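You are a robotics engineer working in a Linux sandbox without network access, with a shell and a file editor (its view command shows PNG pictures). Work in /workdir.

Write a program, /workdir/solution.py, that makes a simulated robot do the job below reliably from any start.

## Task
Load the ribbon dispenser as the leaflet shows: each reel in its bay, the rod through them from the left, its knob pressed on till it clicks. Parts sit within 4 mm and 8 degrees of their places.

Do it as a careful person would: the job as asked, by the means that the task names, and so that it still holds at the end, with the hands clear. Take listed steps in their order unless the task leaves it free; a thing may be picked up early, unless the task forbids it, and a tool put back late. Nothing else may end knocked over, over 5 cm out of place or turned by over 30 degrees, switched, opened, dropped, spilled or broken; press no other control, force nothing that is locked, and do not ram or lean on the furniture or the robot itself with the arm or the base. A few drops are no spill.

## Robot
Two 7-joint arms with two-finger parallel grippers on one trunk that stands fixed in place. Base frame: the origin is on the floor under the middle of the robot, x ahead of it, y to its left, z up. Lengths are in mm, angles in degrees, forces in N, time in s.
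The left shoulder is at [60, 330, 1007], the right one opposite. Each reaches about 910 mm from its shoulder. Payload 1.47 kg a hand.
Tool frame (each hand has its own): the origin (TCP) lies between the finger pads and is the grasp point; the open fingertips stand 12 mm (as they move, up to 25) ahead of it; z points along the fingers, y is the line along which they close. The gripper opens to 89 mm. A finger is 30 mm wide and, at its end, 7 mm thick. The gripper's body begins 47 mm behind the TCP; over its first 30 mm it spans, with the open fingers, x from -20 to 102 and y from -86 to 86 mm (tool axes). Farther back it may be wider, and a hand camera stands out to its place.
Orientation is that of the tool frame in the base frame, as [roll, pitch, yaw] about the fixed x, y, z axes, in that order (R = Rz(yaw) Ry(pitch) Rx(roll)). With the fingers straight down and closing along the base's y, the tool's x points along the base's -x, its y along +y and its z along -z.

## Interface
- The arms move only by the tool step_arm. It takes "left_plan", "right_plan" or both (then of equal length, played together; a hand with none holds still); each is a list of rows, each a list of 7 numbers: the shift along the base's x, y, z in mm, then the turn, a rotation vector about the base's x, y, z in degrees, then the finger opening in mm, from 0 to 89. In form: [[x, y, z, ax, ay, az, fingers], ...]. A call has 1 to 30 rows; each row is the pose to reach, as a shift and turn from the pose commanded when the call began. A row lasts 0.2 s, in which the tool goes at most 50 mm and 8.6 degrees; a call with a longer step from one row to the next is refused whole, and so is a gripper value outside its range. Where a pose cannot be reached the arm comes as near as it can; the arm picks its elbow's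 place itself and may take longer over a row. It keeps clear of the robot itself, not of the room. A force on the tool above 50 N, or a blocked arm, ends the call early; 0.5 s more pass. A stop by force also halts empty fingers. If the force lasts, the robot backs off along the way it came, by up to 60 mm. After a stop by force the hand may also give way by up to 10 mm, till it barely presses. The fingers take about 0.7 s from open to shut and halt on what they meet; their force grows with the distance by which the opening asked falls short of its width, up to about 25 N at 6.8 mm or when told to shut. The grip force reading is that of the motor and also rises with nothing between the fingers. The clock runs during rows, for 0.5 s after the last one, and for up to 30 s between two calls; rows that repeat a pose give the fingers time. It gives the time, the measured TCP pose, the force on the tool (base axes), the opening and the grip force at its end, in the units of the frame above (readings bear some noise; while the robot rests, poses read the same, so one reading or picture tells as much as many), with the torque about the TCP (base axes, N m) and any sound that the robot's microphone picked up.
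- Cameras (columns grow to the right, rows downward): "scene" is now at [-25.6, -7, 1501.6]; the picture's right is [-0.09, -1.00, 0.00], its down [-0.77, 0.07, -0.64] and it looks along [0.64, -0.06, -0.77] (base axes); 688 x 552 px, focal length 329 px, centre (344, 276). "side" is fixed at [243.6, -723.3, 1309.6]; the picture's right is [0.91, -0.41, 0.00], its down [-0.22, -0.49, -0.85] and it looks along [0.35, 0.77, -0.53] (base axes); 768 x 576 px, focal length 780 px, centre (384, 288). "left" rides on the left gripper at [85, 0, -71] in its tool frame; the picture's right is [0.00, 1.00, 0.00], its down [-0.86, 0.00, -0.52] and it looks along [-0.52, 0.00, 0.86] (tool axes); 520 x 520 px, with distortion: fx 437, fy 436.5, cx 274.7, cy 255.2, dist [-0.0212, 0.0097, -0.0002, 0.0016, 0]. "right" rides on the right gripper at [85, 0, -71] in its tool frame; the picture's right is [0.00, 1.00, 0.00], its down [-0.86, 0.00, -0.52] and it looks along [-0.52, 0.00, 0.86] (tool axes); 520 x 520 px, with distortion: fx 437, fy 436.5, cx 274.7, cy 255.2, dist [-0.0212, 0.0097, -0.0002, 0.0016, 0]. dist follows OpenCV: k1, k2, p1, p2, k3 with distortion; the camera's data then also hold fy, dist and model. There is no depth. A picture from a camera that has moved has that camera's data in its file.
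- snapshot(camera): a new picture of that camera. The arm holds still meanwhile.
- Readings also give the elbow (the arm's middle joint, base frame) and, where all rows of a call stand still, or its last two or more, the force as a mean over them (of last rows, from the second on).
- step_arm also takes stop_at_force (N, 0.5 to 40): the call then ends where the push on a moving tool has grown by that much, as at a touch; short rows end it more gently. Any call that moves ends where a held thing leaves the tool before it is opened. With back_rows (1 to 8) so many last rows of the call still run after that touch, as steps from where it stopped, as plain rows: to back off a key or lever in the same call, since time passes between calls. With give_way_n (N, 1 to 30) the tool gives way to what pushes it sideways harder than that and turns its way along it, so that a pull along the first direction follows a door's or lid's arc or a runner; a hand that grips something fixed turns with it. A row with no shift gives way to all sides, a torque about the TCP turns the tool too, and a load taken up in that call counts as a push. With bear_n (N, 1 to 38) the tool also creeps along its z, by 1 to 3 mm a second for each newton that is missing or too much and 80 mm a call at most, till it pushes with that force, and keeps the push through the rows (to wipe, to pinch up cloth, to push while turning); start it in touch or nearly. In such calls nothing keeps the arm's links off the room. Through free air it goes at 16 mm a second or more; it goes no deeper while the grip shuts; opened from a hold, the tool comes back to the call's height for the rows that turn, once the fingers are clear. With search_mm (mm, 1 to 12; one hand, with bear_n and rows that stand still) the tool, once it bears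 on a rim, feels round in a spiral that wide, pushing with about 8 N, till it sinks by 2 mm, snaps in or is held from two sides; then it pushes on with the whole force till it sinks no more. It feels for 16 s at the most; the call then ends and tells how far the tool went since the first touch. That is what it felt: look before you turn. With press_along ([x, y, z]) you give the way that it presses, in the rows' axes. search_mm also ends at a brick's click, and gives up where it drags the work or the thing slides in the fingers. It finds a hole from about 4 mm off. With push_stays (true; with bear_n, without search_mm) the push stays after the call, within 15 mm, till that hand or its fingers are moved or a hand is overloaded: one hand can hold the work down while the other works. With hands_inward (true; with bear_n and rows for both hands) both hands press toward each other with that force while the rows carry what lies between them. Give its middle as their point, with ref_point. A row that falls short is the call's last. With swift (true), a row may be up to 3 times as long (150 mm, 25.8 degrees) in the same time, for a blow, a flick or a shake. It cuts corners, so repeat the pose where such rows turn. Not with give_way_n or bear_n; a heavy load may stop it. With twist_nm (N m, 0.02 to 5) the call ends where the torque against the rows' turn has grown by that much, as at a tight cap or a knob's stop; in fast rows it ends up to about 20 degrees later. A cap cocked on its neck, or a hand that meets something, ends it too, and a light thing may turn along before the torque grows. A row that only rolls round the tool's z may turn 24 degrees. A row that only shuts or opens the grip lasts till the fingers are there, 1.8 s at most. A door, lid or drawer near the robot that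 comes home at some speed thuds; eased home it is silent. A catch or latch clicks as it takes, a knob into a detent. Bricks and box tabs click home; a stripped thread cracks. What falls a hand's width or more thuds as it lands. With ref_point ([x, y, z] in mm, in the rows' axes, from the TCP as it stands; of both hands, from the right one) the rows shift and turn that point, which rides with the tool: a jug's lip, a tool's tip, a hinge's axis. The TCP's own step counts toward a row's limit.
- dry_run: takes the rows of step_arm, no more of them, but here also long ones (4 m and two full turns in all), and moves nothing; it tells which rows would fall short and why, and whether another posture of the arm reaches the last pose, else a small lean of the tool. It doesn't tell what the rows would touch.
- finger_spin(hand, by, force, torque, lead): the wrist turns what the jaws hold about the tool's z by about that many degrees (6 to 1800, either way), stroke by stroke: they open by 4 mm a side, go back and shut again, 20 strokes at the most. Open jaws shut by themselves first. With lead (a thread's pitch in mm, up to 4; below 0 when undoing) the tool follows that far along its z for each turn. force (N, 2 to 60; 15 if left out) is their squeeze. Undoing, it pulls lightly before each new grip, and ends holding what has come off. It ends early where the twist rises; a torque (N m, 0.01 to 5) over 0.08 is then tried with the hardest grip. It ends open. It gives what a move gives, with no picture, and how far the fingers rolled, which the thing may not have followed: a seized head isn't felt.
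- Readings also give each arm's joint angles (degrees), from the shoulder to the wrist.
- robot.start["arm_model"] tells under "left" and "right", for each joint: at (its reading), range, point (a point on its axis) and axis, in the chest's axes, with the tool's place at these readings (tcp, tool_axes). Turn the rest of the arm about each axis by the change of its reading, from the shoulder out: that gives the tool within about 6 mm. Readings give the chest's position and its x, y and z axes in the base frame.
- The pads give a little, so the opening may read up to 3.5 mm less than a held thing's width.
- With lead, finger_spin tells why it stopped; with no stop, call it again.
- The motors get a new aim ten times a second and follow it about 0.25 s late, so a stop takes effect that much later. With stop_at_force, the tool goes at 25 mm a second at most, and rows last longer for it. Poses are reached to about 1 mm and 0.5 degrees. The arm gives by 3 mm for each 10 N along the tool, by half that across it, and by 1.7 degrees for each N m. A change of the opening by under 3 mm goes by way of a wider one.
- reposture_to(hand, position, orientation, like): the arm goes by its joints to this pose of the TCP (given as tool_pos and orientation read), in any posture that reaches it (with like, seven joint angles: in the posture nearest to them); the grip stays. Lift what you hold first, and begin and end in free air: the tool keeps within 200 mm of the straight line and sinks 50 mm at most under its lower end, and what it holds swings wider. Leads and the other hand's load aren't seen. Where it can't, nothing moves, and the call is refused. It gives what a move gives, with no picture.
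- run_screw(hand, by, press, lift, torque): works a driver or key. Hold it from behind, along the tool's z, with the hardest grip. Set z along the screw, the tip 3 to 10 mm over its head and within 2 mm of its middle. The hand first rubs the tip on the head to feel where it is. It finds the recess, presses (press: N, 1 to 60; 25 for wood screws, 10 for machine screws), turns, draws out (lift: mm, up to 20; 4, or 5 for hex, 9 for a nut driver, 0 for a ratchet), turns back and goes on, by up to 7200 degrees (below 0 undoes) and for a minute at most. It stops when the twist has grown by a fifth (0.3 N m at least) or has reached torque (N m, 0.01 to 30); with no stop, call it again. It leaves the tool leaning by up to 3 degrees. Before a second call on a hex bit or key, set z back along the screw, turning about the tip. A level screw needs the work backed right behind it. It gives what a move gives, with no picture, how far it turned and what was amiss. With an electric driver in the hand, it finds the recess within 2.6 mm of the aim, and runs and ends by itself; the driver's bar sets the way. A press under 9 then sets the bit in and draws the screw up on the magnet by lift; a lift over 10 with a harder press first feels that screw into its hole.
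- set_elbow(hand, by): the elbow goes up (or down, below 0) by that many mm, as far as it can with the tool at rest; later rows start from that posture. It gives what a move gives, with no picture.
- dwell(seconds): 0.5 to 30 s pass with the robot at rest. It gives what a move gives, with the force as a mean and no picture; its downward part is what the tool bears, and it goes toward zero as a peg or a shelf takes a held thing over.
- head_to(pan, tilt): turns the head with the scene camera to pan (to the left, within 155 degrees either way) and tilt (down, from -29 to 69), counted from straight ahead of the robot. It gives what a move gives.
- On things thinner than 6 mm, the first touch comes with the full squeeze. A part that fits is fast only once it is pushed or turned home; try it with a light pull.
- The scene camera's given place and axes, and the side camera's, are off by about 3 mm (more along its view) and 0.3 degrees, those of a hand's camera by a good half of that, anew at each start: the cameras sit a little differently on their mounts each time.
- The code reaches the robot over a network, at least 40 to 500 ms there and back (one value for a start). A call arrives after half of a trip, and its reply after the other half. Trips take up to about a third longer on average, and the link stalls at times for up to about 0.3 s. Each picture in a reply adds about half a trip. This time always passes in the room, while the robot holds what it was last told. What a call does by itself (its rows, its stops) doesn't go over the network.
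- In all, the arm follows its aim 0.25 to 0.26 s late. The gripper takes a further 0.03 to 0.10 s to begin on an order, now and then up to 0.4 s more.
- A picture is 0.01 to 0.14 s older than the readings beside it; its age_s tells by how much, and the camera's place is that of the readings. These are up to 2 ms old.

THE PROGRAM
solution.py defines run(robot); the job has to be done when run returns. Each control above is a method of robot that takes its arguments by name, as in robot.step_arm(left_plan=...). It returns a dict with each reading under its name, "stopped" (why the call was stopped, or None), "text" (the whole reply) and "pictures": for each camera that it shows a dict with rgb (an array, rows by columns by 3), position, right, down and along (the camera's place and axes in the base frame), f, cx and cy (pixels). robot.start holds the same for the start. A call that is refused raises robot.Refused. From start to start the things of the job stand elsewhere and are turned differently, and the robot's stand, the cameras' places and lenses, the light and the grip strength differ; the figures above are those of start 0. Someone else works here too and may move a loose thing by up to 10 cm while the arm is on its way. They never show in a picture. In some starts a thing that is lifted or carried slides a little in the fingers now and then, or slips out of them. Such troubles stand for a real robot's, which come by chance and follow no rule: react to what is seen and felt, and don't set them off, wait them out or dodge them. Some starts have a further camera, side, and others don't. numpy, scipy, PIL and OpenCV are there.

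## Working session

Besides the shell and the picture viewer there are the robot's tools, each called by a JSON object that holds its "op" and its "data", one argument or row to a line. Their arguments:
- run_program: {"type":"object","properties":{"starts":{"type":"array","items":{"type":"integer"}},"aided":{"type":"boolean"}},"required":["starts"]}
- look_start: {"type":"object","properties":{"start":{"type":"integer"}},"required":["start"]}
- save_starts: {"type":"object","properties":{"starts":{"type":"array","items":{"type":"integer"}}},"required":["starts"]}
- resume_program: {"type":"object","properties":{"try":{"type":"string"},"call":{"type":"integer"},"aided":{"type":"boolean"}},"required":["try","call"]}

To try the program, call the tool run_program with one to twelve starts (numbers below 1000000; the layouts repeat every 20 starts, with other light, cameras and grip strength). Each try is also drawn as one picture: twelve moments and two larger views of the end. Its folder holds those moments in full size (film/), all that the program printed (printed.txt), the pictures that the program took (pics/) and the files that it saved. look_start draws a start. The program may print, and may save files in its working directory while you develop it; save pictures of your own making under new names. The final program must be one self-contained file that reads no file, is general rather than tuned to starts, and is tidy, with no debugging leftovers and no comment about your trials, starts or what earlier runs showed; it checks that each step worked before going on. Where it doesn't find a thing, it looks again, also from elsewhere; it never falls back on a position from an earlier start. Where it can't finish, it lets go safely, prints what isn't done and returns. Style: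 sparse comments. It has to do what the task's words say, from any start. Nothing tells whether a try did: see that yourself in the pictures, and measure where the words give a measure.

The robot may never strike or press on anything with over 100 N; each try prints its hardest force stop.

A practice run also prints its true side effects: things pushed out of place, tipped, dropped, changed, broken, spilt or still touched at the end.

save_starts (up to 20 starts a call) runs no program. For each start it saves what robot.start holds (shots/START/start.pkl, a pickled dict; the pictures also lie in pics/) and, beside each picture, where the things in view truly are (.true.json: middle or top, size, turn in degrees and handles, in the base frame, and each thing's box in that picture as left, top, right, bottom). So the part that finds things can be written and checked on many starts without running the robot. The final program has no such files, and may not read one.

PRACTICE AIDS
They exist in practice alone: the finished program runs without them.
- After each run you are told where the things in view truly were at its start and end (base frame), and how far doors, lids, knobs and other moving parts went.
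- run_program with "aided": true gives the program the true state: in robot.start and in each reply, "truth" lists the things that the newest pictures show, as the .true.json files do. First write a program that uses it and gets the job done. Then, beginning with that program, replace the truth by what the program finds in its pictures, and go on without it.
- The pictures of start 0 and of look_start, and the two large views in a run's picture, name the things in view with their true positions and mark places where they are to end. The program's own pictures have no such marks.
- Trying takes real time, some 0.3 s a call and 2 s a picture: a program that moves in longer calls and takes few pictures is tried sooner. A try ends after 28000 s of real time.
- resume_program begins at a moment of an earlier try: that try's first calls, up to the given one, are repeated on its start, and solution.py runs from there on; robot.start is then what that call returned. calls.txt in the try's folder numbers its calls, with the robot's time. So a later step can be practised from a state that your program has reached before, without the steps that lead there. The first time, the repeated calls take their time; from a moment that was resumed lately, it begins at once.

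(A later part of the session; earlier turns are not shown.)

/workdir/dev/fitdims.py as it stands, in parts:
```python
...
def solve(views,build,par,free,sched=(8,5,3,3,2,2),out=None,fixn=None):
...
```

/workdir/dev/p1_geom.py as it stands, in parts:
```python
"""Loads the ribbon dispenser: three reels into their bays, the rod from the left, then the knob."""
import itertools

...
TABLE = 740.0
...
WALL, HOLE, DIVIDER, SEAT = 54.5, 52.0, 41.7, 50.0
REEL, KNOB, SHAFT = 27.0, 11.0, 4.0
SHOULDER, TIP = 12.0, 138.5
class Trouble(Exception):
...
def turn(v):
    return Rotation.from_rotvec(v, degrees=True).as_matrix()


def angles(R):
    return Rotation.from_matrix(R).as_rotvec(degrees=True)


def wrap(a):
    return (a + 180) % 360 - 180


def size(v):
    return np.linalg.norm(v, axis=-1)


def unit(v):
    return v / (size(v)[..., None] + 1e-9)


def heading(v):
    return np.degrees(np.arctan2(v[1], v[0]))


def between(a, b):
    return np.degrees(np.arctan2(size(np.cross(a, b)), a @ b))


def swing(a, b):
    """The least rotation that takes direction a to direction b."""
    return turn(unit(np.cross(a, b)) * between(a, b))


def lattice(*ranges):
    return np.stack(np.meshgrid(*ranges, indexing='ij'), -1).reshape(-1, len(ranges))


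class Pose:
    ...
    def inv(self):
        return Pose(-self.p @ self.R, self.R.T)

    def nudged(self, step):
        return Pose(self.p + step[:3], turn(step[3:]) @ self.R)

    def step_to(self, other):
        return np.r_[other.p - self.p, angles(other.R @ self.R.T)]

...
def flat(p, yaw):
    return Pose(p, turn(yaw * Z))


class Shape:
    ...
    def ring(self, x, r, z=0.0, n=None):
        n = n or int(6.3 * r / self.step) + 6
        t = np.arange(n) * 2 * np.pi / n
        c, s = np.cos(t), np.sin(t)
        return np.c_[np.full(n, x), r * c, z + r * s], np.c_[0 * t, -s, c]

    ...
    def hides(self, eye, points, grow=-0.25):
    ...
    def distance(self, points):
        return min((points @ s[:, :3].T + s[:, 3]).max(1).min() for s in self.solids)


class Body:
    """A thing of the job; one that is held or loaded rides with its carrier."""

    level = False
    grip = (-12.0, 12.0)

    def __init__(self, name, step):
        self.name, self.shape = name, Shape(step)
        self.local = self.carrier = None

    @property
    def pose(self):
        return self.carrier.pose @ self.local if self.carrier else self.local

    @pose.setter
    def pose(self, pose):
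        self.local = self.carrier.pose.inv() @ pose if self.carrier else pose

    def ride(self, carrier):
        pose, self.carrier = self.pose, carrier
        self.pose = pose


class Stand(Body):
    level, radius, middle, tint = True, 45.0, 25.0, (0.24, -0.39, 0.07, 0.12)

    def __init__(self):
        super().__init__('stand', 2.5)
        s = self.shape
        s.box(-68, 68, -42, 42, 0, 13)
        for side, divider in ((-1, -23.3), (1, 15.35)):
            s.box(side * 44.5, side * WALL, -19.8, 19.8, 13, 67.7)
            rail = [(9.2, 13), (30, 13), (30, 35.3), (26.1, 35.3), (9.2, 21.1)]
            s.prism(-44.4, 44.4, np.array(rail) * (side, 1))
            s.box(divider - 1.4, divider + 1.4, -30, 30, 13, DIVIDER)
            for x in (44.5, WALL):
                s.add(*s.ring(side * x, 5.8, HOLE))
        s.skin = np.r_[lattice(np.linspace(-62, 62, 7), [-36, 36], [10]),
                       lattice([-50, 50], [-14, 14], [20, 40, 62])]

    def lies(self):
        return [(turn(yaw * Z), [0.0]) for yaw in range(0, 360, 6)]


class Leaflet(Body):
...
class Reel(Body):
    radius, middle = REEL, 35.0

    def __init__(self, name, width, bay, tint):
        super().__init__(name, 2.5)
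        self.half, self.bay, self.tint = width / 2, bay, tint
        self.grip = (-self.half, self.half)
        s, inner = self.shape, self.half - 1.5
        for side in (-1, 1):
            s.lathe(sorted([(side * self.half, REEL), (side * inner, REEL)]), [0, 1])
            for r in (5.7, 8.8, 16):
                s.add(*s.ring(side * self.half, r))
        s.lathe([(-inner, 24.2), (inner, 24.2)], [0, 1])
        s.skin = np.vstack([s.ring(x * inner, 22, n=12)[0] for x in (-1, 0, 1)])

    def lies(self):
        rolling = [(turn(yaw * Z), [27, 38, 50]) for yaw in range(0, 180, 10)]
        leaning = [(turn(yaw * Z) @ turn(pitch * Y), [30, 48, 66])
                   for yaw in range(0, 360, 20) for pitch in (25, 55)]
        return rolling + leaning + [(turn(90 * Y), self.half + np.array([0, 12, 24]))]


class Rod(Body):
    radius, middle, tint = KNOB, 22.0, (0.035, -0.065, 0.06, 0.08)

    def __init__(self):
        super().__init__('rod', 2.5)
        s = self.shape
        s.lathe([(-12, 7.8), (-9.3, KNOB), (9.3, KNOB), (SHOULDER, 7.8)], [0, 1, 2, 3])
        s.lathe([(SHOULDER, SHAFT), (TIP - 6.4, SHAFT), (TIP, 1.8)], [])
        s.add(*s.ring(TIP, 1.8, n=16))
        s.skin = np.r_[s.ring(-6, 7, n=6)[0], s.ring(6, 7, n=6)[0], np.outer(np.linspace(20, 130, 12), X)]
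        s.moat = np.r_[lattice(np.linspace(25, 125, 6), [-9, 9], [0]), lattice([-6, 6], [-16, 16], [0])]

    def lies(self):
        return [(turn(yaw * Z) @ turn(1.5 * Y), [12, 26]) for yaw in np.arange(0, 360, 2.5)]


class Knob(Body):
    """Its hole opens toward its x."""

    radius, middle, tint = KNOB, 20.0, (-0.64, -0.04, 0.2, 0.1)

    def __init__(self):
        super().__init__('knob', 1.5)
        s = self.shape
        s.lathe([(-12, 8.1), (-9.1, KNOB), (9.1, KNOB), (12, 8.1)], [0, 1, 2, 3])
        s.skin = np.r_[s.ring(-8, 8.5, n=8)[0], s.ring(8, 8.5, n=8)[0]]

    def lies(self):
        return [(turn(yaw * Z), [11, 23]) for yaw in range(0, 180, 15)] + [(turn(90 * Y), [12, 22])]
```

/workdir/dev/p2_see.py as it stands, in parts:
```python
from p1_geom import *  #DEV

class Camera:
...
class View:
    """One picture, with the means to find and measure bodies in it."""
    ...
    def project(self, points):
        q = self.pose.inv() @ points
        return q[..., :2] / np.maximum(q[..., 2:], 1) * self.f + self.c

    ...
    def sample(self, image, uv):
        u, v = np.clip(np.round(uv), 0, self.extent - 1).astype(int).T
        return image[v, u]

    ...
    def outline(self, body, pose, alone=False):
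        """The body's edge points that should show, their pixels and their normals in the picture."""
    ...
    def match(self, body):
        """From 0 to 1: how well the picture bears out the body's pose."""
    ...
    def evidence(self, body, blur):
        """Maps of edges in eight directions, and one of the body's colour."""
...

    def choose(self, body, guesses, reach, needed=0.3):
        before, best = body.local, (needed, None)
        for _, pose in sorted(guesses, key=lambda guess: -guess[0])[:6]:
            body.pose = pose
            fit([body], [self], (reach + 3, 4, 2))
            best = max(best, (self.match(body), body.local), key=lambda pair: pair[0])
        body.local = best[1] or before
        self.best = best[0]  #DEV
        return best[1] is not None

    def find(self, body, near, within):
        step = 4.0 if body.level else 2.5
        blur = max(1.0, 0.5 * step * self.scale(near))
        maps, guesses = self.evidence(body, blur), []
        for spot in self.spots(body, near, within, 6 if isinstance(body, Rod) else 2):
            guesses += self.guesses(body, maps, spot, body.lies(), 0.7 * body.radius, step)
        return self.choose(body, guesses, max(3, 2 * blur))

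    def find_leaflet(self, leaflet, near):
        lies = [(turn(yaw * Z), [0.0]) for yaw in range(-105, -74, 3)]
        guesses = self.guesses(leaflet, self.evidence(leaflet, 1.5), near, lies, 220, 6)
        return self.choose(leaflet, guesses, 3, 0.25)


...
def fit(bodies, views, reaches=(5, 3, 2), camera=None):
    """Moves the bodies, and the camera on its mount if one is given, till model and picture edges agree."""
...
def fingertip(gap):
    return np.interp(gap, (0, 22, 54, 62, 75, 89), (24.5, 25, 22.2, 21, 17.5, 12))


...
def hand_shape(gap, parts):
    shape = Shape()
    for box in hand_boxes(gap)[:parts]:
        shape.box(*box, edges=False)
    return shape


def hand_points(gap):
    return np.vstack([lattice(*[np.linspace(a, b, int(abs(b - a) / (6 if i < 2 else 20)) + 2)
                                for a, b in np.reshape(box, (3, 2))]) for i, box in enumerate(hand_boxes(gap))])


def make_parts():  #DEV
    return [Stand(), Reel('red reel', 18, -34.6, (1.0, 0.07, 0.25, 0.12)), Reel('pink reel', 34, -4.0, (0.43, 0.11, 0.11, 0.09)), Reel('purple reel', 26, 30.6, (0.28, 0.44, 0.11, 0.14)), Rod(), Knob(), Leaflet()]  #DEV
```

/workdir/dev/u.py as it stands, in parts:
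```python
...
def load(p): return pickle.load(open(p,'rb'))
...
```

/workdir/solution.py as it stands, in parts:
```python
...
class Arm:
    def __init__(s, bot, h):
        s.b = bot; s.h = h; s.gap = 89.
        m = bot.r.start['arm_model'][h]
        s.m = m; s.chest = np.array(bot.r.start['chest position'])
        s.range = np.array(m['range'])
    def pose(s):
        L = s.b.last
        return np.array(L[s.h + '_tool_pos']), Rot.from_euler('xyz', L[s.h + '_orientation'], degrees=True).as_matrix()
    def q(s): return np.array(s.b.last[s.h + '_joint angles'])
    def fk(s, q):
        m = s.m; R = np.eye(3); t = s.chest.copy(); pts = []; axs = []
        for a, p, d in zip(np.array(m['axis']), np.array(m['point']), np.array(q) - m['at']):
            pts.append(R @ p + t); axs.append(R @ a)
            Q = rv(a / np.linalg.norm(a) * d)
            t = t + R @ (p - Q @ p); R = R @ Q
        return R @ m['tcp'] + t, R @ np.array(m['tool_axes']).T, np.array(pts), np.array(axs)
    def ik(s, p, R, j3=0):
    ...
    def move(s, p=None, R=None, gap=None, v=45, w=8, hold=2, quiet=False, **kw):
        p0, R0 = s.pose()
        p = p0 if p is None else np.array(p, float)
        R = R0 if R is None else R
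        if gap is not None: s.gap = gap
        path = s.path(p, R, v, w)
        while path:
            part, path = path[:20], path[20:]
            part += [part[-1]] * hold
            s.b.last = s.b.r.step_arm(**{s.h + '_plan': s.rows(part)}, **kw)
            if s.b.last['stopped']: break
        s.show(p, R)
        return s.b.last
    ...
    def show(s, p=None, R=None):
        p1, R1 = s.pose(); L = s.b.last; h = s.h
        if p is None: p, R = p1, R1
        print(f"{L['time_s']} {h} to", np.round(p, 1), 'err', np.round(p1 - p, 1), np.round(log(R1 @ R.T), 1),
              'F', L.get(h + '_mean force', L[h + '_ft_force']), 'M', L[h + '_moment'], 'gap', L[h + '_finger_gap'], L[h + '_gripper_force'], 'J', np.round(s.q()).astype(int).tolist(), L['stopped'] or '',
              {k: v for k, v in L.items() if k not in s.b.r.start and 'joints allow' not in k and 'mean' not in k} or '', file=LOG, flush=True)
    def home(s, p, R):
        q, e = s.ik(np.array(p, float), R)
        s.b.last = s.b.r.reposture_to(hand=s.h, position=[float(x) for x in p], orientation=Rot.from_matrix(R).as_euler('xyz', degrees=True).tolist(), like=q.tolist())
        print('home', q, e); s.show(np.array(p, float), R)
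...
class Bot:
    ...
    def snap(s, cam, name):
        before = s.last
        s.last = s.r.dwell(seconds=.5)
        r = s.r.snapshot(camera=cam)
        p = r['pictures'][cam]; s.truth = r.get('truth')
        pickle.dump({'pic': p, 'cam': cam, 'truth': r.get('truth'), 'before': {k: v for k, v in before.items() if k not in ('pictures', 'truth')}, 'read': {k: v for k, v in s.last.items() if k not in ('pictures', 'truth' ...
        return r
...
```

View /workdir/v/a.png

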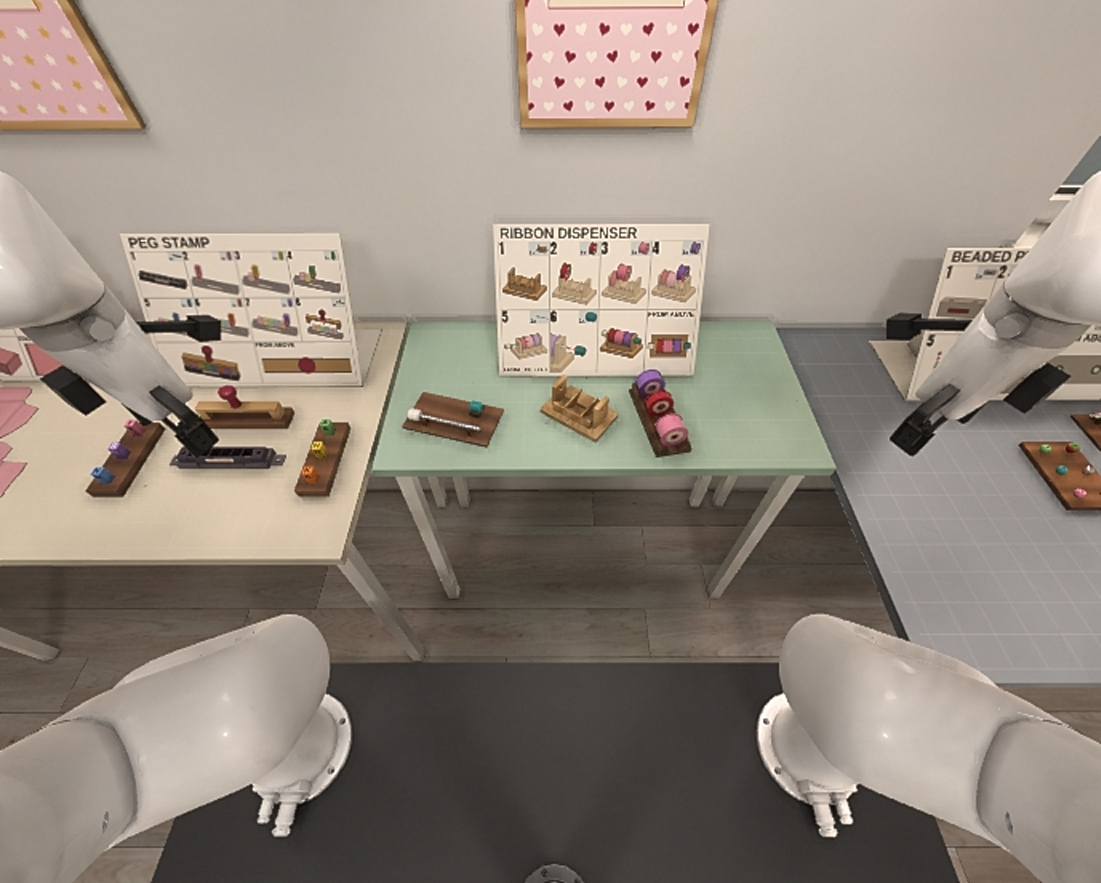

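```bash
cd /workdir; python - <<'E'
s=open('dev/p1_geom.py').read()
s=s.replace("return Rotation.from_rotvec(v, degrees=True).as_matrix()","return cv2.Rodrigues(np.radians(np.asarray(v, float)))[0]")
s=s.replace("""    level = False
    grip = (-12.0, 12.0)
""","""    level, grip, tilt = False, (-11.0, 11.0), 10
""")
s=s.replace("radius, middle = REEL, 35.0","radius, middle, sunk = REEL, 35.0, 17.0")
s=s.replace("radius, middle, tint = KNOB, 22.0, (0.035, -0.065, 0.06, 0.08)","radius, middle, sunk, tint, tilt = KNOB, 22.0, 1.5, (0.035, -0.065, 0.06, 0.08), 20")
s=s.replace("radius, middle, tint = KNOB, 20.0, (-0.64","radius, middle, sunk, tint = KNOB, 20.0, 6.0, (-0.64")
open('dev/p1_geom.py','w').write(s)
s=open('dev/p2_see.py').read()
s=s.replace("def hand_points(gap):","@functools.lru_cache(None)\ndef hand_points(gap):")
s=s.replace("from p1_geom import *  #DEV","from p1_geom import *  #IMPORT")
open('dev/p2_see.py','w').write(s)
s=open('dev/p1_geom.py').read()
s=s.replace("import itertools","import functools\nimport itertools")
open('dev/p1_geom.py','w').write(s)
E
cat > dev/p3_arm.py <<'E'
from p2_see import *  #IMPORT


def tool(yaw, tilt=0.0):
    """Fingers down with the camera toward yaw; tilt raises the camera's side."""
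    return turn(yaw * Z) @ turn(-tilt * Y) @ np.diag([1.0, -1, -1])


def placing(grip, point, direction):
    """The tool pose that sets a part, held at grip, on point with its axis along direction."""
    side = np.sign(grip.axis[0])
    R = tool(heading(side * direction), heading(side * grip.axis[::2]))
    R = swing(R @ grip.axis, direction) @ R
    return Pose(point - R @ grip.p, R)


def camera_pose(picture):
    axes = np.c_[picture['right'], picture['down'], picture['along']]
    return Pose(picture['position'], Rotation.from_matrix(axes).as_matrix())


class Link:
    """Calls the robot and keeps its latest readings."""

    def __init__(self, robot):
        self.robot, self.readings = robot, robot.start

    def __call__(self, control, **arguments):
        try:
            reply = getattr(self.robot, control)(**arguments)
        except self.robot.Refused as refusal:
            raise Trouble(f'{control} was refused: {refusal}')
        if control != 'snapshot':
            self.readings = reply
        dev_call(control, arguments, reply)  #DEV
        return reply


class Arm:
    def __init__(self, link, name):
        self.link, self.name = link, name
        self.sense = 1 if name == 'right' else -1
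        start = link.readings
        self.model = {key: np.array(value) for key, value in start['arm_model'][name].items()}
        self.chest = np.array(start['chest position'])
        self.shoulder = self.chest + self.model['point'][0]
        self.rest = Pose((350, -430 * self.sense, TABLE + 290), tool(70 * self.sense))
        self.camera = Camera(name)
        self.mount = self.pose.inv() @ camera_pose(link('snapshot', camera=name)['pictures'][name])
        self.aim, self.opening, self.load, self.calibrated = self.pose, 89, None, False

    def read(self, key):
        return np.array(self.link.readings[f'{self.name}_{key}'], float)

    @property
    def pose(self):
        return Pose(self.read('tool_pos'), Rotation.from_euler('xyz', self.read('orientation'), True).as_matrix())

    @property
    def gap(self):
        return float(self.read('finger_gap'))

    def forward(self, joints):
        model, link, points, axes = self.model, Pose(self.chest), [], []
        for axis, point, angle in zip(unit(model['axis']), model['point'], joints - model['at']):
            points.append(link @ point)
            axes.append(link.R @ axis)
            R = turn(axis * angle)
            link = link @ Pose(point - R @ point, R)
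        return link @ Pose(model['tcp'], model['tool_axes'].T), np.array(points), np.array(axes)

    def posture(self, goal):
        """Joint angles for goal with the elbow up, or None."""
        bearing = heading(goal.p - self.shoulder)
        joints = np.array([self.sense * bearing, 25, 0, 100, 0, 55, self.sense * wrap(bearing - goal.yaw)])
        for _ in range(25):
            pose, points, axes = self.forward(joints)
            miss = pose.step_to(goal) * np.repeat([1, 3.5], 3)
            if size(miss) < 1:
                joints[6] = wrap(joints[6])
                return joints
            J = np.c_[np.radians(np.cross(axes, pose.p - points)), 3.5 * axes].T
            J[:, 2] = 0
            change = np.linalg.solve(J.T @ J + 0.03 * np.eye(7), J.T @ miss)
            joints += change * min(1, 20 / np.abs(change).max())
        return None

    def reaches(self, goal):
        wrist = goal @ (-150 * Z) - self.shoulder
        joints = self.posture(goal + 15 * unit(wrist))
        return joints is not None and (np.abs(joints - self.model['range'].mean(1))
                                       < np.diff(self.model['range'])[:, 0] / 2 - 18).all()

    def spin(self, pose, wrist=0.0):
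        """The tool's yaw, counted so that the last joint never has to pass its stop."""
        middle = heading(pose.p - self.shoulder) - self.sense * wrist
        return middle + wrap(heading(np.cross(Z, pose.R[:, 1])) - middle)

    def path(self, start, goal, speed=28.0):
        first = self.spin(start, self.read('joint angles')[6] if start is self.aim else 0)
        spin = self.spin(goal) - first
        if size(goal.p - start.p) < 80 and abs(wrap(spin)) < 15:
            spin = wrap(spin)
        upright = turn(-first * Z) @ start.R
        lean = angles(turn(-(first + spin) * Z) @ goal.R @ upright.T)
        n = int(max(size(goal.p - start.p) / speed, (abs(spin) + size(lean)) / 5.3)) + 1
        t = np.arange(1, n + 1) / n
        return [Pose(start.p + (goal.p - start.p) * s, turn((first + spin * s) * Z) @ turn(lean * s) @ upright)
                for s in t - 0.09 * np.sin(2 * np.pi * t)]

    def play(self, poses, **stops):
        """Runs through poses; tells whether it got to their end."""
        while poses:
            part, poses = poses[:30], poses[30:]
            rows = [[*map(float, self.aim.step_to(pose)), self.opening] for pose in part]
            stopped = self.link('step_arm', **{f'{self.name}_plan': rows}, **stops)['stopped']
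            miss = part[-1].step_to(self.pose)
            short = size(miss[:3]) > 12 or size(miss[3:]) > 4
            self.aim = self.pose if stopped or short else part[-1]
            if stopped or short:
                return False
        return True

    def move(self, *goals):
        poses = [self.aim]
        for goal in goals:
            if size(poses[-1].step_to(goal)) > 0.5:
                poses += self.path(poses[-1], goal, 22 if self.load else 28)
        if not self.play(poses[1:] + poses[-1:] * 2):
            raise Trouble(f'the {self.name} arm was stopped on its way')
        self.aim = self.aim.nudged(0.5 * self.aim.step_to(self.pose))
        self.check_load()

    def settle(self, goal, within=0.4):
        for _ in range(8):
            miss = self.pose.step_to(goal)
            if np.abs(miss[:3]).max() < within and size(miss[3:]) < 0.6 * within:
                break
            if size(miss) > 6:
                self.move(goal)
            elif not self.play([self.aim.nudged(0.7 * miss)] * 2):
                raise Trouble(f'the {self.name} arm was stopped')

    def feel(self, shift, force=3.0, speed=2.0):
        """A straight move that ends at a touch; tells whether it went all the way."""
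        n = int(size(shift) / speed) + 1
        free = self.play([self.aim + shift * i / n for i in range(1, n + 1)], stop_at_force=force)
        self.check_load()
        return free

    def fingers(self, opening):
        self.opening = opening
        if abs(self.gap - opening) > 2:
            self.play([self.aim] * 3)

    def take(self, body, width):
        self.fingers(0)
        if abs(self.gap - width) > 4:
            self.fingers(min(89, width + 22))
            raise Trouble(f'the fingers missed the {body.name}')
        body.ride(self)
        self.load, self.width = body, self.gap

    def release(self, carrier=None):
        body, self.load = self.load, None
        body.ride(carrier)
        self.fingers(min(89, int(self.width) + 20))

    def check_load(self):
        if self.load and self.gap < self.width - 8:
            name = self.load.name
            self.release()
            raise Trouble(f'the {name} slipped out of the fingers')

    def straighten(self):
        """Takes the rest pose with the elbow up."""
        orientation = Rotation.from_matrix(self.rest.R).as_euler('xyz', True)
        self.link('reposture_to', hand=self.name, position=self.rest.p.tolist(),
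                  orientation=orientation.tolist(), like=self.posture(self.rest).tolist())
        self.aim = self.pose
E
cat > dev/p4_job.py <<'E'
from p3_arm import *  #IMPORT


class Workplace:
    """Looks for things, and moves the hands and what they hold among them."""

    def __init__(self, robot):
        self.link = Link(robot)
        self.arms = self.left, self.right = Arm(self.link, 'left'), Arm(self.link, 'right')
        self.stand, self.rod, self.knob, self.leaflet = Stand(), Rod(), Knob(), Leaflet()
        self.reels = [Reel('red reel', 18, -34.6, (1.0, 0.07, 0.25, 0.12)),
                      Reel('pink reel', 34, -4.0, (0.43, 0.11, 0.11, 0.09)),
                      Reel('purple reel', 26, 30.6, (0.28, 0.44, 0.11, 0.14))]
        self.bodies = [self.stand, *self.reels, self.rod, self.knob, self.leaflet]
        self.middle, self.overview = np.array([620, -50, TABLE + 25]), None

    def other(self, arm):
        return self.left if arm is self.right else self.right

    def nearest(self, point):
        return sorted(self.arms, key=lambda arm: size((arm.shoulder - point)[:2]))

    def snap(self, arm=None):
        name = arm.name if arm else 'scene'
        self.link('dwell', seconds=0.5)
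        picture = self.link('snapshot', camera=name)['pictures'][name]
        given = camera_pose(picture)
        if arm:
            given.p = arm.pose @ arm.mount.p
            arm.check_load()
        hands = [(hand_shape(a.gap, 6 if a is arm else 10), a.pose) for a in self.arms]
        return View(picture, arm.camera if arm else Camera(name), given, self.bodies, hands)

    def points(self, arm, pose, gap=None):
        points = hand_points(round(arm.gap) if gap is None else gap)
        return pose @ (np.r_[points, arm.load.local @ arm.load.shape.corners] if arm.load else points)

    def clear(self, points, margin, but=()):
        for body in self.bodies:
            if body.local and body not in but and not isinstance(body.carrier, Arm):
                needed = max(margin, 15) if body is self.leaflet else margin
                near = body.pose.inv() @ points
                near = near[size(near) < size(body.shape.corners).max() + needed]
                if len(near) and body.shape.distance(near) < needed:
                    return False
        return points[:, 2].min() > TABLE + min(margin, 2)

    def apart(self, points, arm, pose):
        return hand_shape(arm.gap, 10).distance(pose.inv() @ points) > 35

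    def raised(self, arm, pose):
        return pose + Z * max(0, TABLE + 95 - self.points(arm, pose)[:, 2].min())

    def travel(self, arm, goal, alone=True):
        """Up over everything on the table, across and down."""
        if alone:
            self.park(self.other(arm))
        start, end = self.raised(arm, arm.aim), self.raised(arm, goal)
        for shift in lattice([0, -60, -130], [0], [0, 40]):
            if all(self.clear(self.points(arm, pose), 5) for pose in arm.path(start + shift, end + shift)[::2]):
                return arm.move(start, start + shift, end + shift, end, goal)
        raise Trouble(f'there is no free way for the {arm.name} hand')

    def park(self, arm):
        if size(arm.pose.step_to(arm.rest)) > 15:
            self.travel(arm, arm.rest, alone=False)
            if abs(arm.read('joint angles')[2]) > 20 and not arm.load:
                arm.straighten()

    def look(self, arm, target, toward, distance=215, slope=58, beside=()):
        """A picture of target, taken looking toward a heading or as near to it as the arm can."""
        choices = []
        for aside, steeper, yaw in lattice(range(-180, 180, 30), (-10, 0, 12), range(-150, 151, 50)):
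            sight = turn((toward + aside) * Z) @ turn((slope + steeper) * Y) @ X
            R = tool(toward + aside + 180 + yaw)
            R = swing(R @ arm.mount.R[:, 2], sight) @ R
            cost = abs(aside) + abs(steeper) + between(R[:, 2], -Z)
            choices.append((cost, Pose(target - distance * sight - R @ arm.mount.p, R)))
        for _, pose in sorted(choices, key=lambda choice: choice[0]):
            points = self.points(arm, pose, 89)
            if (points[:, 2].min() > TABLE + 70 and self.clear(points, 15) and arm.reaches(pose)
                    and all(self.apart(points, self.other(arm), there) for there in beside)):
                arm.opening = 89
                self.travel(arm, pose, alone=not beside)
                return self.snap(arm)
        raise Trouble(f'the {arm.name} camera cannot get a view')

    def survey(self):
        for arm in self.arms:
            self.park(arm)
        self.overview = self.snap()

    def hints(self, body):
        if body.local:
            yield body.pose.p[:2]
        for _ in range(2):
            self.survey()
            before, body.local = body.local, None
            spots = self.overview.spots(body, self.middle, 480, 2)
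            body.local = before
            yield from (spot[:2] for spot in spots)
        yield from (self.middle + lattice([0], [150, -150, 0, 300, -300], [0]))[:, :2]

    def locate(self, body, hand=None):
        """Finds a body with a hand camera; gives the arm and its picture."""
        for n, hint in enumerate(self.hints(body)):
            spot = np.r_[hint, TABLE + body.middle]
            for _ in range(2):
                free = [arm for arm in self.nearest(spot) if not arm.load]
                arm = hand if hand in free and size((hand.shoulder - spot)[:2]) < 760 else free[0]
                view = self.look(arm, spot, arm.sense * (-50, -130, 60)[n % 3], 230)
                if not (self.track(body, view) or self.search(body, view, spot)):
                    break
                off, spot[:2] = size((body.pose.p - spot)[:2]), body.pose.p[:2]
                if off < 45:
                    return arm, view
        raise Trouble(f'the {body.name} was not found')

    def search(self, body, view, spot):
        before = body.pose
        riders = [(b, b.pose) for b in self.bodies if b.carrier is body]
        if not view.find(body, spot, 170):
            return False
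        if riders and abs(wrap(body.pose.yaw - before.yaw)) > 90:
            body.pose = body.pose @ flat((0, 0, 0), 180)
            fit([body], [view])
        dev_note('search', body, view)  #DEV
        return True

    def track(self, body, view, reach=8):
        """Refits a body near where it should be; tells whether it is there."""
        if not body.local:
            return False
        before = body.local
        fit([body], [view], (reach, 5, 2))
        dev_note('track', body, view)  #DEV
        if view.match(body) > body.sure:
            return True
        body.local = before
        return False

    def calibrate(self, arm):
        """Finds how the camera sits on the hand, from three views of the stand."""
        stand = self.stand
        while not arm.calibrated:
            seen, view = self.locate(stand, arm)
            views, first = [view] if seen is arm else [], stand.pose
            for toward in (-50, -150, 80)[len(views):]:
                views.append(self.look(arm, first @ (25 * Z), arm.sense * toward))
                if not self.track(stand, views[-1], 14) or size(first.step_to(stand.pose)) > 12:
                    raise Trouble('the stand was moved')
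            fit([stand], views, (12, 6, 4, 2), arm.camera)
            if not any(body.carrier is stand for body in self.bodies):
                stand.pose = max((stand.pose, stand.pose @ flat((0, 0, 0), 180)),
                                 key=lambda pose: self.merit(stand, pose, views))
            fit([stand], views, (4, 2), arm.camera)
            dev_note(f'calibrate {Pose().step_to(arm.camera.error)}', stand, *views)  #DEV
            if min(view.match(stand) for view in views) < stand.sure:
                arm.camera.error = Pose()
                raise Trouble('the views of the stand disagree')
            arm.calibrated = True

    def merit(self, body, pose, views):
        body.pose = pose
        return sum(view.match(body) for view in views)

    def room(self, but=None):
        """Cells of the table, and how far each is from the table's edge and from anything on it."""
        self.survey()
        view, step = self.overview, 4
        xs, ys = np.arange(330, 900, step), np.arange(-600, 500, step)
        cells = lattice(xs, ys, [TABLE])
        chroma = view.sample(view.chroma, view.project(cells))
        green = chroma.sum(1) - 3 * chroma[:, 0] * 0 - 0
        round_stand = size((cells - self.stand.pose.p)[:, :2]) < 140
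        front = round_stand & (chroma[:, 0] < np.percentile(chroma[round_stand, 0], 40))
        free = size((chroma - np.median(chroma[front], 0)) / (0.07, 0.1)) < 1
        if but:
            back = but.pose.inv()
            free |= but.shape.hides(back @ view.pose.p, back @ cells, 12)
        free = cv2.medianBlur(free.reshape(len(xs), len(ys)).astype(np.uint8), 3)
        # The table's front face looks like 20 mm more of its top.
        free[5:] &= (np.cumsum(free, 0) > 5)[5:]
        room = step * cv2.distanceTransform(np.pad(free, 1), cv2.DIST_L2, 5)[1:-1, 1:-1]
        dev_image('room', room)  #DEV

        def at(points):
            i, j = ((points[..., k] - along[0]) / step for k, along in enumerate((xs, ys)))
            return room[np.clip(i.round(), 0, len(xs) - 1).astype(int), np.clip(j.round(), 0, len(ys) - 1).astype(int)]
        return cells[room.ravel() > 15], at

    def stretch(self, points):
        return np.max([size((points - arm.shoulder)[..., :2]) for arm in self.arms], 0)

    def grips(self, body):
        """Tool poses that close across a round part's diameter, the firmest first."""
        pose, tip, choices = body.pose, fingertip(2 * body.radius), []
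        line = np.linspace(*body.grip, 12)
        lying = abs(pose.axis[2]) < 0.85
        bottom = (pose @ body.shape.ring(0, body.radius)[0])[:, 2].min() - body.grip[1] * abs(pose.axis[2])
        floor = bottom + body.sunk if lying and bottom > TABLE + 5 else max(bottom, TABLE) + 2.5
        across, deep = lattice(np.arange(-18, 18.1, 1.5), np.arange(-3, 19, 1.0)).T
        for yaw, tilt in lattice((pose.yaw, pose.yaw + 180) if lying else range(0, 360, 30), range(-30, 61, 10)):
            R = tool(yaw, tilt)
            R = swing(R[:, 1], unit(R[:, 1] - pose.axis * (pose.axis @ R[:, 1]))) @ R
            x, _, z = pose.axis @ R
            covered = (np.clip((16 - np.abs(across[:, None] + x * line)) / 2, 0, 1)
                       * np.clip((deep[:, None] - z * line + 1) / 7, 0, 1)).mean(1)
            places = pose.p - np.c_[across, 0 * deep, tip - deep] @ R.T
            lowest = places[:, 2] + tip * R[2, 2] - 15 * abs(R[2, 0]) - (body.radius + 18) * abs(R[2, 1])
            worth = covered - 0.01 * np.abs(across) - 0.004 * abs(tilt - body.tilt) - 0.003 * np.abs(deep - 8)
            good = np.flatnonzero((lowest >= floor) & (covered > 0.25))
            choices += [(worth[i], Pose(places[i], R)) for i in good]
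        return [pose for _, pose in sorted(choices, key=lambda choice: -choice[0])]

    def plan(self, arm, body, uses, like=None):
        """A grip that is free here and at one of the tool poses that uses gives for it."""
        width, known = round(2 * body.radius), {}

        def reaches(pose):
            key = tuple(pose.R.round(1).ravel())
            if key not in known:
                known[key] = arm.reaches(pose) and arm.reaches(self.raised(arm, pose))
            return known[key]

        def free(pose):
            return all(self.clear(pose @ hand_points(gap), 2, [body]) for gap in (width, width + 22))

        for pose in self.grips(body):
            if (like is None or size(like.step_to(pose)[3:]) < 7) and reaches(pose):
                if any(reaches(use) and free(use) for use in uses(pose.inv() @ body.pose)) and free(pose):
                    return pose
        return None

    def pick(self, arm, body, view, uses):
        """Takes a part that view shows; tells whether there was a grip for it."""
        pose = self.plan(arm, body, uses)
        if pose is None:
            return False
        self.park(self.other(arm))
        arm.opening, seen = round(2 * body.radius) + 22, body.pose
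        self.travel(arm, pose @ Pose(-48 * Z))
        close = self.snap(arm)
        if not self.track(body, close, 14) or size(seen.p - body.pose.p) > 12:
            raise Trouble(f'the {body.name} is not where it was')
        fit([body], [close, view], (5, 3, 2))
        if close.match(body) < body.sure:
            self.track(body, close, 14)
        dev_note('pick', body, close, view)  #DEV
        pose = self.plan(arm, body, uses, pose)
        if pose is None:
            raise Trouble(f'the {body.name} cannot be gripped as planned')
        arm.move(pose @ Pose(-28 * Z))
        if not arm.feel(pose.p - arm.pose.p, 5, 4):
            arm.move(pose @ Pose(-48 * Z))
            raise Trouble(f'the fingers met something at the {body.name}')
        arm.settle(pose, 0.8)
        arm.take(body, 2 * body.radius)
        body.local.p[1] = 0
        arm.move(arm.aim + 12 * Z, self.raised(arm, arm.aim + 12 * Z))
        return True

    def measure_load(self, arm, view):
        """Finds how the held part sits in the fingers."""
        body = arm.load
        if self.track(body, view, 14):
            return
        lies = [(body.pose.R.T @ arm.pose.R[:, 1]) * pitch for pitch in range(-60, 61, 6)]
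        if not view.find_near(body, [body.pose.R @ turn(lie) for lie in lies]):
            raise Trouble(f'the {body.name} does not show in the fingers')

    def free_spot(self):
        cells, room = self.room()
        worth = 4 * np.minimum(room(cells), 60) - np.maximum(self.stretch(cells) - 630, 0) * 2
        worth -= 0.1 * np.abs(cells[:, 1] - self.stand.pose.p[1])
        return cells[worth.argmax()]

    def on_table(self, body, spot):
        def uses(grip):
            for yaw in (90, 60, 120) if body is self.knob else (-90, 90, 0, 180):
                yield placing(grip, spot + (body.radius + 0.5) * Z, turn(yaw * Z) @ X)
        return uses

    def put_down(self, arm, spot=None):
        body = arm.load
        spot = self.free_spot() if spot is None else spot
        for pose in self.on_table(body, spot)(body.local):
            if arm.reaches(pose) and self.clear(self.points(arm, pose + 10 * Z), 2):
                self.travel(arm, pose + 15 * Z)
                if arm.feel(-11 * Z):
                    arm.feel(-8 * Z, 1.8, 0.6)
                arm.release()
                return arm.move(self.raised(arm, arm.aim))
        raise Trouble(f'there is no place to put the {body.name} down')

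    def fetch(self, body, arms, uses):
        """Takes a part with one of arms; if none can grip it for its use, it is first laid out on the table."""
        for _ in range(3):
            view = self.examine(body, arms[0])
            for arm in arms:
                if self.pick(arm, body, view, uses):
                    return arm
            spot = self.free_spot()
            for arm in self.nearest(body.pose.p):
                if self.pick(arm, body, view, self.on_table(body, spot)):
                    self.put_down(arm, spot)
                    break
            else:
                break
        raise Trouble(f'no hand can grip the {body.name}')

    def examine(self, body, hand):
        arm, view = self.locate(body, hand)
        if body is self.knob:
            pose = body.pose
            toward = pose.yaw if arm.sense * pose.axis[1] < 0 else pose.yaw + 180
            close = self.look(arm, pose.p, toward, 190, 48)
            if not self.track(body, close, 14):
                raise Trouble('the knob is not where it was')
            fit([body], [view, close])
            if (close.hole(body) > 0) != (body.pose.axis @ (close.pose.p - body.pose.p) > 0):
                body.pose = body.pose @ flat((0, 0, 0), 180)
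            dev_note(f'hole {close.hole(body):.2f}', body, close)  #DEV
        return view


class Job(Workplace):
    def prepare(self):
        for arm in self.arms:
            arm.fingers(89)
            arm.straighten()
        for pan, tilt in ((0, 52), (-12, 46), (12, 58)):
            self.link('head_to', pan=pan, tilt=tilt)
            self.survey()
            for spot in self.overview.spots(self.stand, self.middle, 350, 2):
                if self.overview.find_leaflet(self.leaflet, spot + 150 * X):
                    dev_note('leaflet', self.leaflet, self.overview)  #DEV
                    self.stand.pose = flat((*spot[:2], TABLE), -90)
                    return
        raise Trouble('the stand and its leaflet were not found')

    def set_stand(self):
        """Brings the stand where both hands reach it, with its left end to the left."""
        stand = self.stand
        near = self.nearest(stand.pose.p)[0]
        if near.calibrated:
            self.locate(stand, near)
        self.calibrate(near)
        cells, room = self.room(stand)
        foot = lattice(np.linspace(-68, 68, 9), np.linspace(-42, 42, 5), [0])
        if not self.handy() or room(stand.pose @ foot).min() < 15:
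            space = room(cells[:, None] + flat((0, 0, 0), -90) @ foot).min(1)
            worth = (3 * np.minimum(space, 30) + np.minimum(space, 70) - 0.2 * size(cells - stand.pose.p)
                     - 2 * np.maximum(self.stretch(cells) - 650, 0))
            self.carry_stand(flat(cells[worth.argmax()], -90), lambda pose: room(pose @ foot).min())
            if self.other(near).calibrated:
                self.locate(stand)
        self.calibrate(self.other(near))
        if not self.handy():
            raise Trouble('the stand is not in its working place')

    def handy(self):
        return abs(wrap(self.stand.pose.yaw + 90)) < 20 and self.stretch(self.stand.pose.p) < 715

    def carry_stand(self, goal, space):
        stand = self.stand
        for tilt, arm, end in itertools.product((0, 15), self.nearest(stand.pose.p), (180, 0)):
            grip = Pose(43 * Z, tool(end, tilt))
            poses = stand.pose @ grip, goal @ grip
            if all(arm.reaches(pose + up * Z) and self.clear(pose @ hand_points(89), 5, [stand] + self.loaded())
                   for pose in poses for up in (0, 80)):
                break
        else:
            raise Trouble('no hand can carry the stand')
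        arm.opening, seen = 89, stand.pose
        self.travel(arm, poses[0] + 75 * Z)
        if not self.track(stand, self.snap(arm), 14) or size(seen.step_to(stand.pose)) > 10:
            raise Trouble('the stand was moved')
        arm.move(stand.pose @ grip + 35 * Z)
        if not arm.feel(-35 * Z, 5, 4):
            raise Trouble('the fingers met something at the stand')
        arm.settle(stand.pose @ grip, 1.0)
        arm.take(stand, 60)
        lift = 8 if min(space(pose @ stand.local) for pose in arm.path(arm.aim, poses[1])) > 10 else 75
        if all(self.clear(self.points(arm, pose + lift * Z), 3, self.loaded()) for pose in arm.path(arm.aim, poses[1])):
            arm.move(arm.aim + lift * Z, poses[1] + lift * Z, poses[1] + 8 * Z)
        else:
            self.travel(arm, poses[1] + 8 * Z)
        arm.feel(-12 * Z, 3, 1)
        arm.release()
        stand.pose = goal
        arm.move(self.raised(arm, arm.aim))

    def loaded(self):
        return [body for body in self.bodies if body.carrier is self.stand]

    def on_axis(self, x, z=HOLE):
        return self.stand.pose @ (x, 0, z)

    def load_reel(self, reel):
        stand = self.stand

        def uses(grip):
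            for side in (-1, 1):
                yield placing(grip, self.on_axis(reel.bay, SEAT + 1), side * np.sign(grip.axis[0]) * stand.pose.axis)

        def seat():
            return next(pose for pose in uses(reel.local) if arm.reaches(pose))

        arm = self.fetch(reel, self.arms[::-1], uses)
        self.travel(arm, seat() + 62 * Z)
        for _ in range(3):
            view = self.snap(arm)
            self.measure_load(arm, view)
            if not self.track(stand, view, 12):
                self.locate(stand)
                self.travel(arm, seat() + 62 * Z)
                continue
            goal, off_wall = seat(), -reel.bay / 15 * stand.pose.axis
            arm.settle(goal + 50 * Z + off_wall, 0.8)
            entered = arm.feel(-28 * Z, 3, 3)
            for height, depth in ((20.5, 3), (17.5, 3.5)):
                if entered:
                    arm.settle(goal + height * Z, 0.3)
                    dev_check(self, arm, reel, stand)  #DEV
                    entered = arm.feel(-depth * Z, 2.5, 0.5)
            if entered and arm.feel(-10 * Z, 4, 1.5):
                arm.feel(-5 * Z, 2.5, 0.6)
            if arm.pose.p[2] < goal.p[2] + 5:
                break
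            arm.move(arm.aim + 25 * Z, goal + 62 * Z)
        else:
            raise Trouble(f'the {reel.name} does not go into its bay')
        arm.release(stand)
        reel.local = Pose((reel.bay, 0, SEAT))
        arm.move(arm.aim + 75 * Z)
        self.verify([reel], arm)

    def verify(self, parts, arm):
        """Checks in a new picture that parts sit in the stand; one that does not is taken off its list."""
        view = self.look(arm, self.on_axis(0, 40), -40 * arm.sense)
        if not self.track(self.stand, view, 12):
            view = self.locate(self.stand)[1]
        for part in parts:
            place = part.local
            seen = self.track(part, view)
            off, askew = size(part.local.p - place.p), between(part.local.axis, place.axis)
            dev_note(f'verify {part.local.p} {askew:.1f}', part, view)  #DEV
            if not seen or off > 3.5 or askew > 6:
                part.ride(None)
                raise Trouble(f'the {part.name} is not in its place')

    def thread_rod(self):
        stand, rod, arm = self.stand, self.rod, self.left
        home = -WALL - SHOULDER

        def entered(grip, depth):
            return placing(grip, self.on_axis(depth - WALL - TIP), stand.pose.axis)

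        full = TIP - SHOULDER
        self.fetch(rod, [arm], lambda grip: [entered(grip, full + 2)] if grip.axis[0] > 0 else [])
        self.travel(arm, entered(rod.local, -14))
        own = self.snap(arm)
        self.measure_load(arm, own)
        sweep = [entered(rod.local, depth) for depth in (-14, 60, full)]
        view = self.look(self.right, self.on_axis(-50, 40), stand.pose.yaw + 115, 260, 48, sweep)
        if not self.track(stand, view, 12):
            raise Trouble('the stand was moved')
        fit([rod], [view], (16, 6, 3))
        fit([rod], [own, view], (10, 5, 3, 2))
        dev_note('rod', rod, own, view)  #DEV
        arm.settle(entered(rod.local, -6), 0.3)
        depth = -6
        for stage in (14, 55, 95, 112, full - 0.5):
            before = stand.pose
            free = arm.feel((stage - depth) * stand.pose.axis, 6, 2.5)
            depth = stage
            view = self.snap(self.right)
            if not free or not self.track(stand, view, 12) or size(before.p - stand.pose.p) > 3:
                raise Trouble('the rod met something on its way in')
            arm.settle(entered(rod.local, depth), 0.5)
        arm.release(stand)
        rod.local = Pose((home, 0, HOLE))
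        arm.move(self.raised(arm, arm.aim))
        self.park(arm)
        self.verify([rod], self.right)

    def press_knob(self):
        stand, knob, arm = self.stand, self.knob, self.right

        def off_wall(grip, gap):
            return placing(grip, self.on_axis(WALL + 12 + gap, HOLE - 0.3), -stand.pose.axis)

        self.fetch(knob, [arm], lambda grip: [off_wall(grip, -2)])
        self.travel(arm, off_wall(knob.local, 30))
        view = self.snap(arm)
        self.measure_load(arm, view)
        self.track(stand, view, 12)
        stop = Pose(R=turn(stand.pose.R @ (-30 * Y)) @ tool(stand.pose.yaw + 90))
        stop.p = self.on_axis(-WALL - 24.3) - stop.R @ (0, 7 * np.sign(stop.R[:, 1] @ stand.pose.axis), fingertip(0))
        self.left.fingers(0)
        self.travel(self.left, stop + -8 * stand.pose.axis, alone=False)
        self.left.settle(stop + -8 * stand.pose.axis, 0.6)
        self.left.feel(8 * stand.pose.axis, 3, 1)
        view = self.snap(arm)
        self.track(stand, view, 12)
        self.measure_load(arm, view)
        arm.settle(off_wall(knob.local, 21), 0.3)
        for _ in range(10):  #DEV
            free = arm.feel(-3 * stand.pose.axis, 25, 0.7)  #DEV
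            self.snap(arm)  #DEV
            if not free or 'click' in self.link.readings['text'] or dev_clicked(): break  #DEV
        arm.release(stand)
        knob.local = flat((WALL + 12.5, 0, HOLE), 180)
        self.left.move(self.left.aim + -10 * stand.pose.axis)
        for hand in self.arms:
            hand.move(self.raised(hand, hand.aim))
        self.verify([*self.reels, self.rod, knob], arm)

    def attempt(self, step, *arguments):
        for tries_left in range(4, -1, -1):
            try:
                return step(*arguments)
            except Trouble as trouble:
                print(trouble)
                dev_trouble(trouble)  #DEV
                if not tries_left:
                    raise


def run(robot):
    job = Job(robot)
    dev_start(job)  #DEV
    job.attempt(job.prepare)
    job.attempt(job.set_stand)
    for reel in job.reels:
        job.attempt(job.load_reel, reel)
    job.attempt(job.thread_rod)
    job.attempt(job.press_knob)
    job.survey()
E
cat > dev/p0_dev.py <<'E'


import pickle, time, json
np.set_printoptions(suppress=True, linewidth=250, precision=2)
class DEV: log = open('log.txt', 'w'); n = 0; k = 0; truth = None; click = False; job = None; t0 = time.process_time(); stop = STOP_AT_TROUBLE
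def dev_print(*a): print(*a, file=DEV.log, flush=True)
def dev_start(job): DEV.job = job
def dev_clicked(): return DEV.click
def dev_call(control, args, r):
    DEV.n += 1
    if r.get('truth'): DEV.truth = r['truth']
    extra = {k: v for k, v in r.items() if k in ('sound', 'sounds') or not (k.startswith(('left', 'right', 'chest', 'head')) or k in ('stopped', 'text', 'time_s', 'pictures', 'truth'))}
    if 'click' in r['text']: DEV.click = True
    if control == 'step_arm':
        for h in ('left', 'right'):
            if h + '_plan' in args:
                p = args[h + '_plan']
                dev_print(f"  {DEV.n} {r['time_s']} {h} n{len(p)}", np.array(p[-1]).round(1), args.get('stop_at_force', ''), '->', r[h + '_tool_pos'], 'F', r.get(h + '_mean force', r[h + '_ft_force']), 'gap', r[h + '_finger_gap'], 'J', np.round(r[h + '_joint angles']).astype(int)[[2, 3, 6]], r['stopped'] or '', extra or '')
    elif control != 'dwell' or extra: dev_print(f"  {DEV.n} {r.get('time_s')} {control}", args.get('camera', ''), extra or '', f'cpu {time.process_time() - DEV.t0:.0f}')
    if control == 'dwell': DEV.read = {k: v for k, v in r.items() if k not in ('pictures', 'truth')}
    if control == 'snapshot' and hasattr(DEV, 'read'):
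        DEV.read['F'] = 0
        json.dump({'read': DEV.read, 'truth': r.get('truth')}, open(f'read{DEV.n:03d}.json', 'w'), default=lambda a: np.asarray(a).tolist())
def dev_truth(b):
    for t in DEV.truth or []:
        n = t['name']
        if 'reel' in n: n = {18: 'red', 34: 'pink', 26: 'purple'}[t['size'][2]] + ' reel'
        if {'ribbon dispenser stand': 'stand', 'dispenser rod': 'rod', 'rod knob': 'knob'}.get(n, n) == b.name: return t['centre'], t['yaw'], t['tilt']
def dev_note(what, body, *views):
    P = body.pose
    dev_print(what, body.name, P.p, f'yaw {P.yaw:.2f} pitch {np.degrees(np.arcsin(P.axis[2])):.2f}', 'match', np.array([v.match(body) for v in views]), ('local', body.local.p, np.degrees(body.local.axis)) if body.carrier else '', dev_truth(body) or '')
    for v in views[:2]:
        im = cv2.resize(v.rgb.astype(np.uint8), None, fx=2, fy=2, interpolation=cv2.INTER_CUBIC)
        for q in v.outline(body, P)[1]: cv2.circle(im, tuple(np.round(q * 2 + .5).astype(int).tolist()), 1, (0, 0, 255) if body.name in ('stand', 'leaflet', 'rod') else (255, 255, 0), -1)
        DEV.k += 1
        cv2.imwrite(f'o{DEV.n:03d}_{DEV.k:03d}_{what.split()[0]}_{body.name.split()[0]}.jpg', im[..., ::-1])
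def dev_image(name, a): cv2.imwrite(f'o{DEV.n:03d}_{name}.png', cv2.resize(np.clip(a[::-1, ::-1] * 2 + 60 * (a[::-1, ::-1] > 0), 0, 255).astype(np.uint8), None, fx=3, fy=3, interpolation=cv2.INTER_NEAREST))
def dev_check(job, arm, *bodies):
    if not CHECKS: return
    v = job.snap(arm); old = [b.local for b in bodies]
    for b in bodies: fit([b], [v], (4, 3, 2)); dev_note('check', b, v)
    dev_print('rel', bodies[1].pose.inv() @ bodies[0].pose.p)
    for b, o in zip(bodies, old): b.local = o
def dev_trouble(t):
    dev_print('TROUBLE', t)
    if DEV.stop: raise SystemError(str(t))
E
cat > dev/build.py <<'E'
import sys,re
final='final' in sys.argv
out=''
for f in('p1_geom','p2_see','p3_arm','p4_job'):
    s=open(f'/workdir/dev/{f}.py').read()
    s=''.join(l for l in s.splitlines(True) if '#IMPORT' not in l and not(final and '#DEV' in l))
    out+=s.strip('\n')+'\n\n\n'
out=out.rstrip('\n')+'\n'
if not final: out+=f"\nSTOP_AT_TROUBLE={'stop' in sys.argv}\nCHECKS={'checks' in sys.argv}\n"+open('/workdir/dev/p0_dev.py').read()
out=re.sub(r'\n{4,}','\n\n\n',out)
open('/workdir/solution.py','w').write(out); compile(out,'solution.py','exec'); print(len(out.splitlines()),'lines')
E
python - <<'E'
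s=open('/workdir/dev/p2_see.py').read()
s=s.replace('''    def find_leaflet(''','''    def find_near(self, body, rotations):
        middle = body.pose.p
        lies = [(R, middle[2] - TABLE + np.array([-5, 0, 5])) for R in rotations]
        guesses = self.guesses(body, self.evidence(body, 3), middle, lies, 16, 2)
        return self.choose(body, guesses, 6, body.sure)

    def hole(self, knob):
        """Above 0 if the end of the knob that faces the camera is the one with the hole."""
        eye = knob.pose.inv() @ self.pose.p
        inner, outer = (self.sample(self.bright, self.project(knob.pose @ knob.shape.ring(12 * np.sign(eye[0]), r)[0]))
                        for r in (2.5, 6.6))
        return np.median(outer) - np.median(inner) - 0.15

    def find_leaflet(''')
s=s.replace("def choose(self, body, guesses, reach, needed=0.3):","def choose(self, body, guesses, reach, needed):").replace("max(3, 2 * blur))","max(3, 2 * blur), body.sure)").replace("guesses, 3, 0.25)","guesses, 3, 0.4)")
open('/workdir/dev/p2_see.py','w').write(s)
s=open('/workdir/dev/p1_geom.py').read()
s=s.replace("level, grip, tilt = False, (-11.0, 11.0), 10","level, grip, tilt, sure = False, (-11.0, 11.0), 10, 0.42")
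s=s.replace("level, radius, middle, tint = True, 45.0, 25.0,","level, radius, middle, sure, tint = True, 45.0, 25.0, 0.35,")
open('/workdir/dev/p1_geom.py','w').write(s)
s=open('/workdir/dev/p4_job.py').read()
s=s.replace("        green = chroma.sum(1) - 3 * chroma[:, 0] * 0 - 0\n","")
open('/workdir/dev/p4_job.py','w').write(s)
E
python dev/build.py stop checks; python - <<'E'
import sys,os; sys.path.insert(0,'/workdir'); os.chdir('/tmp')
import pickle, solution as S, numpy as np, time
st=pickle.load(open('/workdir/shots/0/start.pkl','rb'))
class R:
    start=st; Refused=KeyError
    def snapshot(s,camera): return st
j=S.Job(R())
a=j.right; print(a.mount.p,a.mount.R,a.posture(a.rest),j.left.posture(j.left.rest),a.reaches(a.rest),a.spin(a.rest),a.spin(a.pose,a.read('joint angles')[6]))
j.stand.pose=S.flat([570,-60,740],-90); j.leaflet.pose=S.flat([697,-145,740],-90)
r=j.reels[2]; r.pose=S.flat([635,-252,777.5],34)
def uses(grip):
    for side in(-1,1): yield S.placing(grip,j.on_axis(r.bay,51),side*np.sign(grip.axis[0])*j.stand.pose.axis)
t=time.time(); p=j.plan(a,r,uses); g=p.inv()@r.pose; print(p.p,p.yaw,g.p,g.axis,time.time()-t,[(u.p,u.yaw,(u@g).p) for u in uses(g)])
E
```

```text
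1298 lines
[ 85.4    0.65 -70.1 ] [[-0.   -0.86 -0.52]
 [ 1.   -0.    0.  ]
 [-0.   -0.52  0.86]] [-19.   -34.21   0.   137.31  -0.    76.89 -89.01] [-19.04 -34.18   0.   137.29  -0.01  76.88 -89.04] True 69.99999999999997 180.09999999999997
[ 632.81 -253.48  792.47] 34.00000000000001 [ 0.   0.  15.2] [ 0.98 -0.    0.17] 0.05573916435241699 [(array([570.  , -93.24, 805.97]), np.float64(90.00000000000001), array([570. , -90.6, 791. ])), (array([570.  , -87.96, 805.97]), np.float64(-90.0), array([570. , -90.6, 791. ]))]
```

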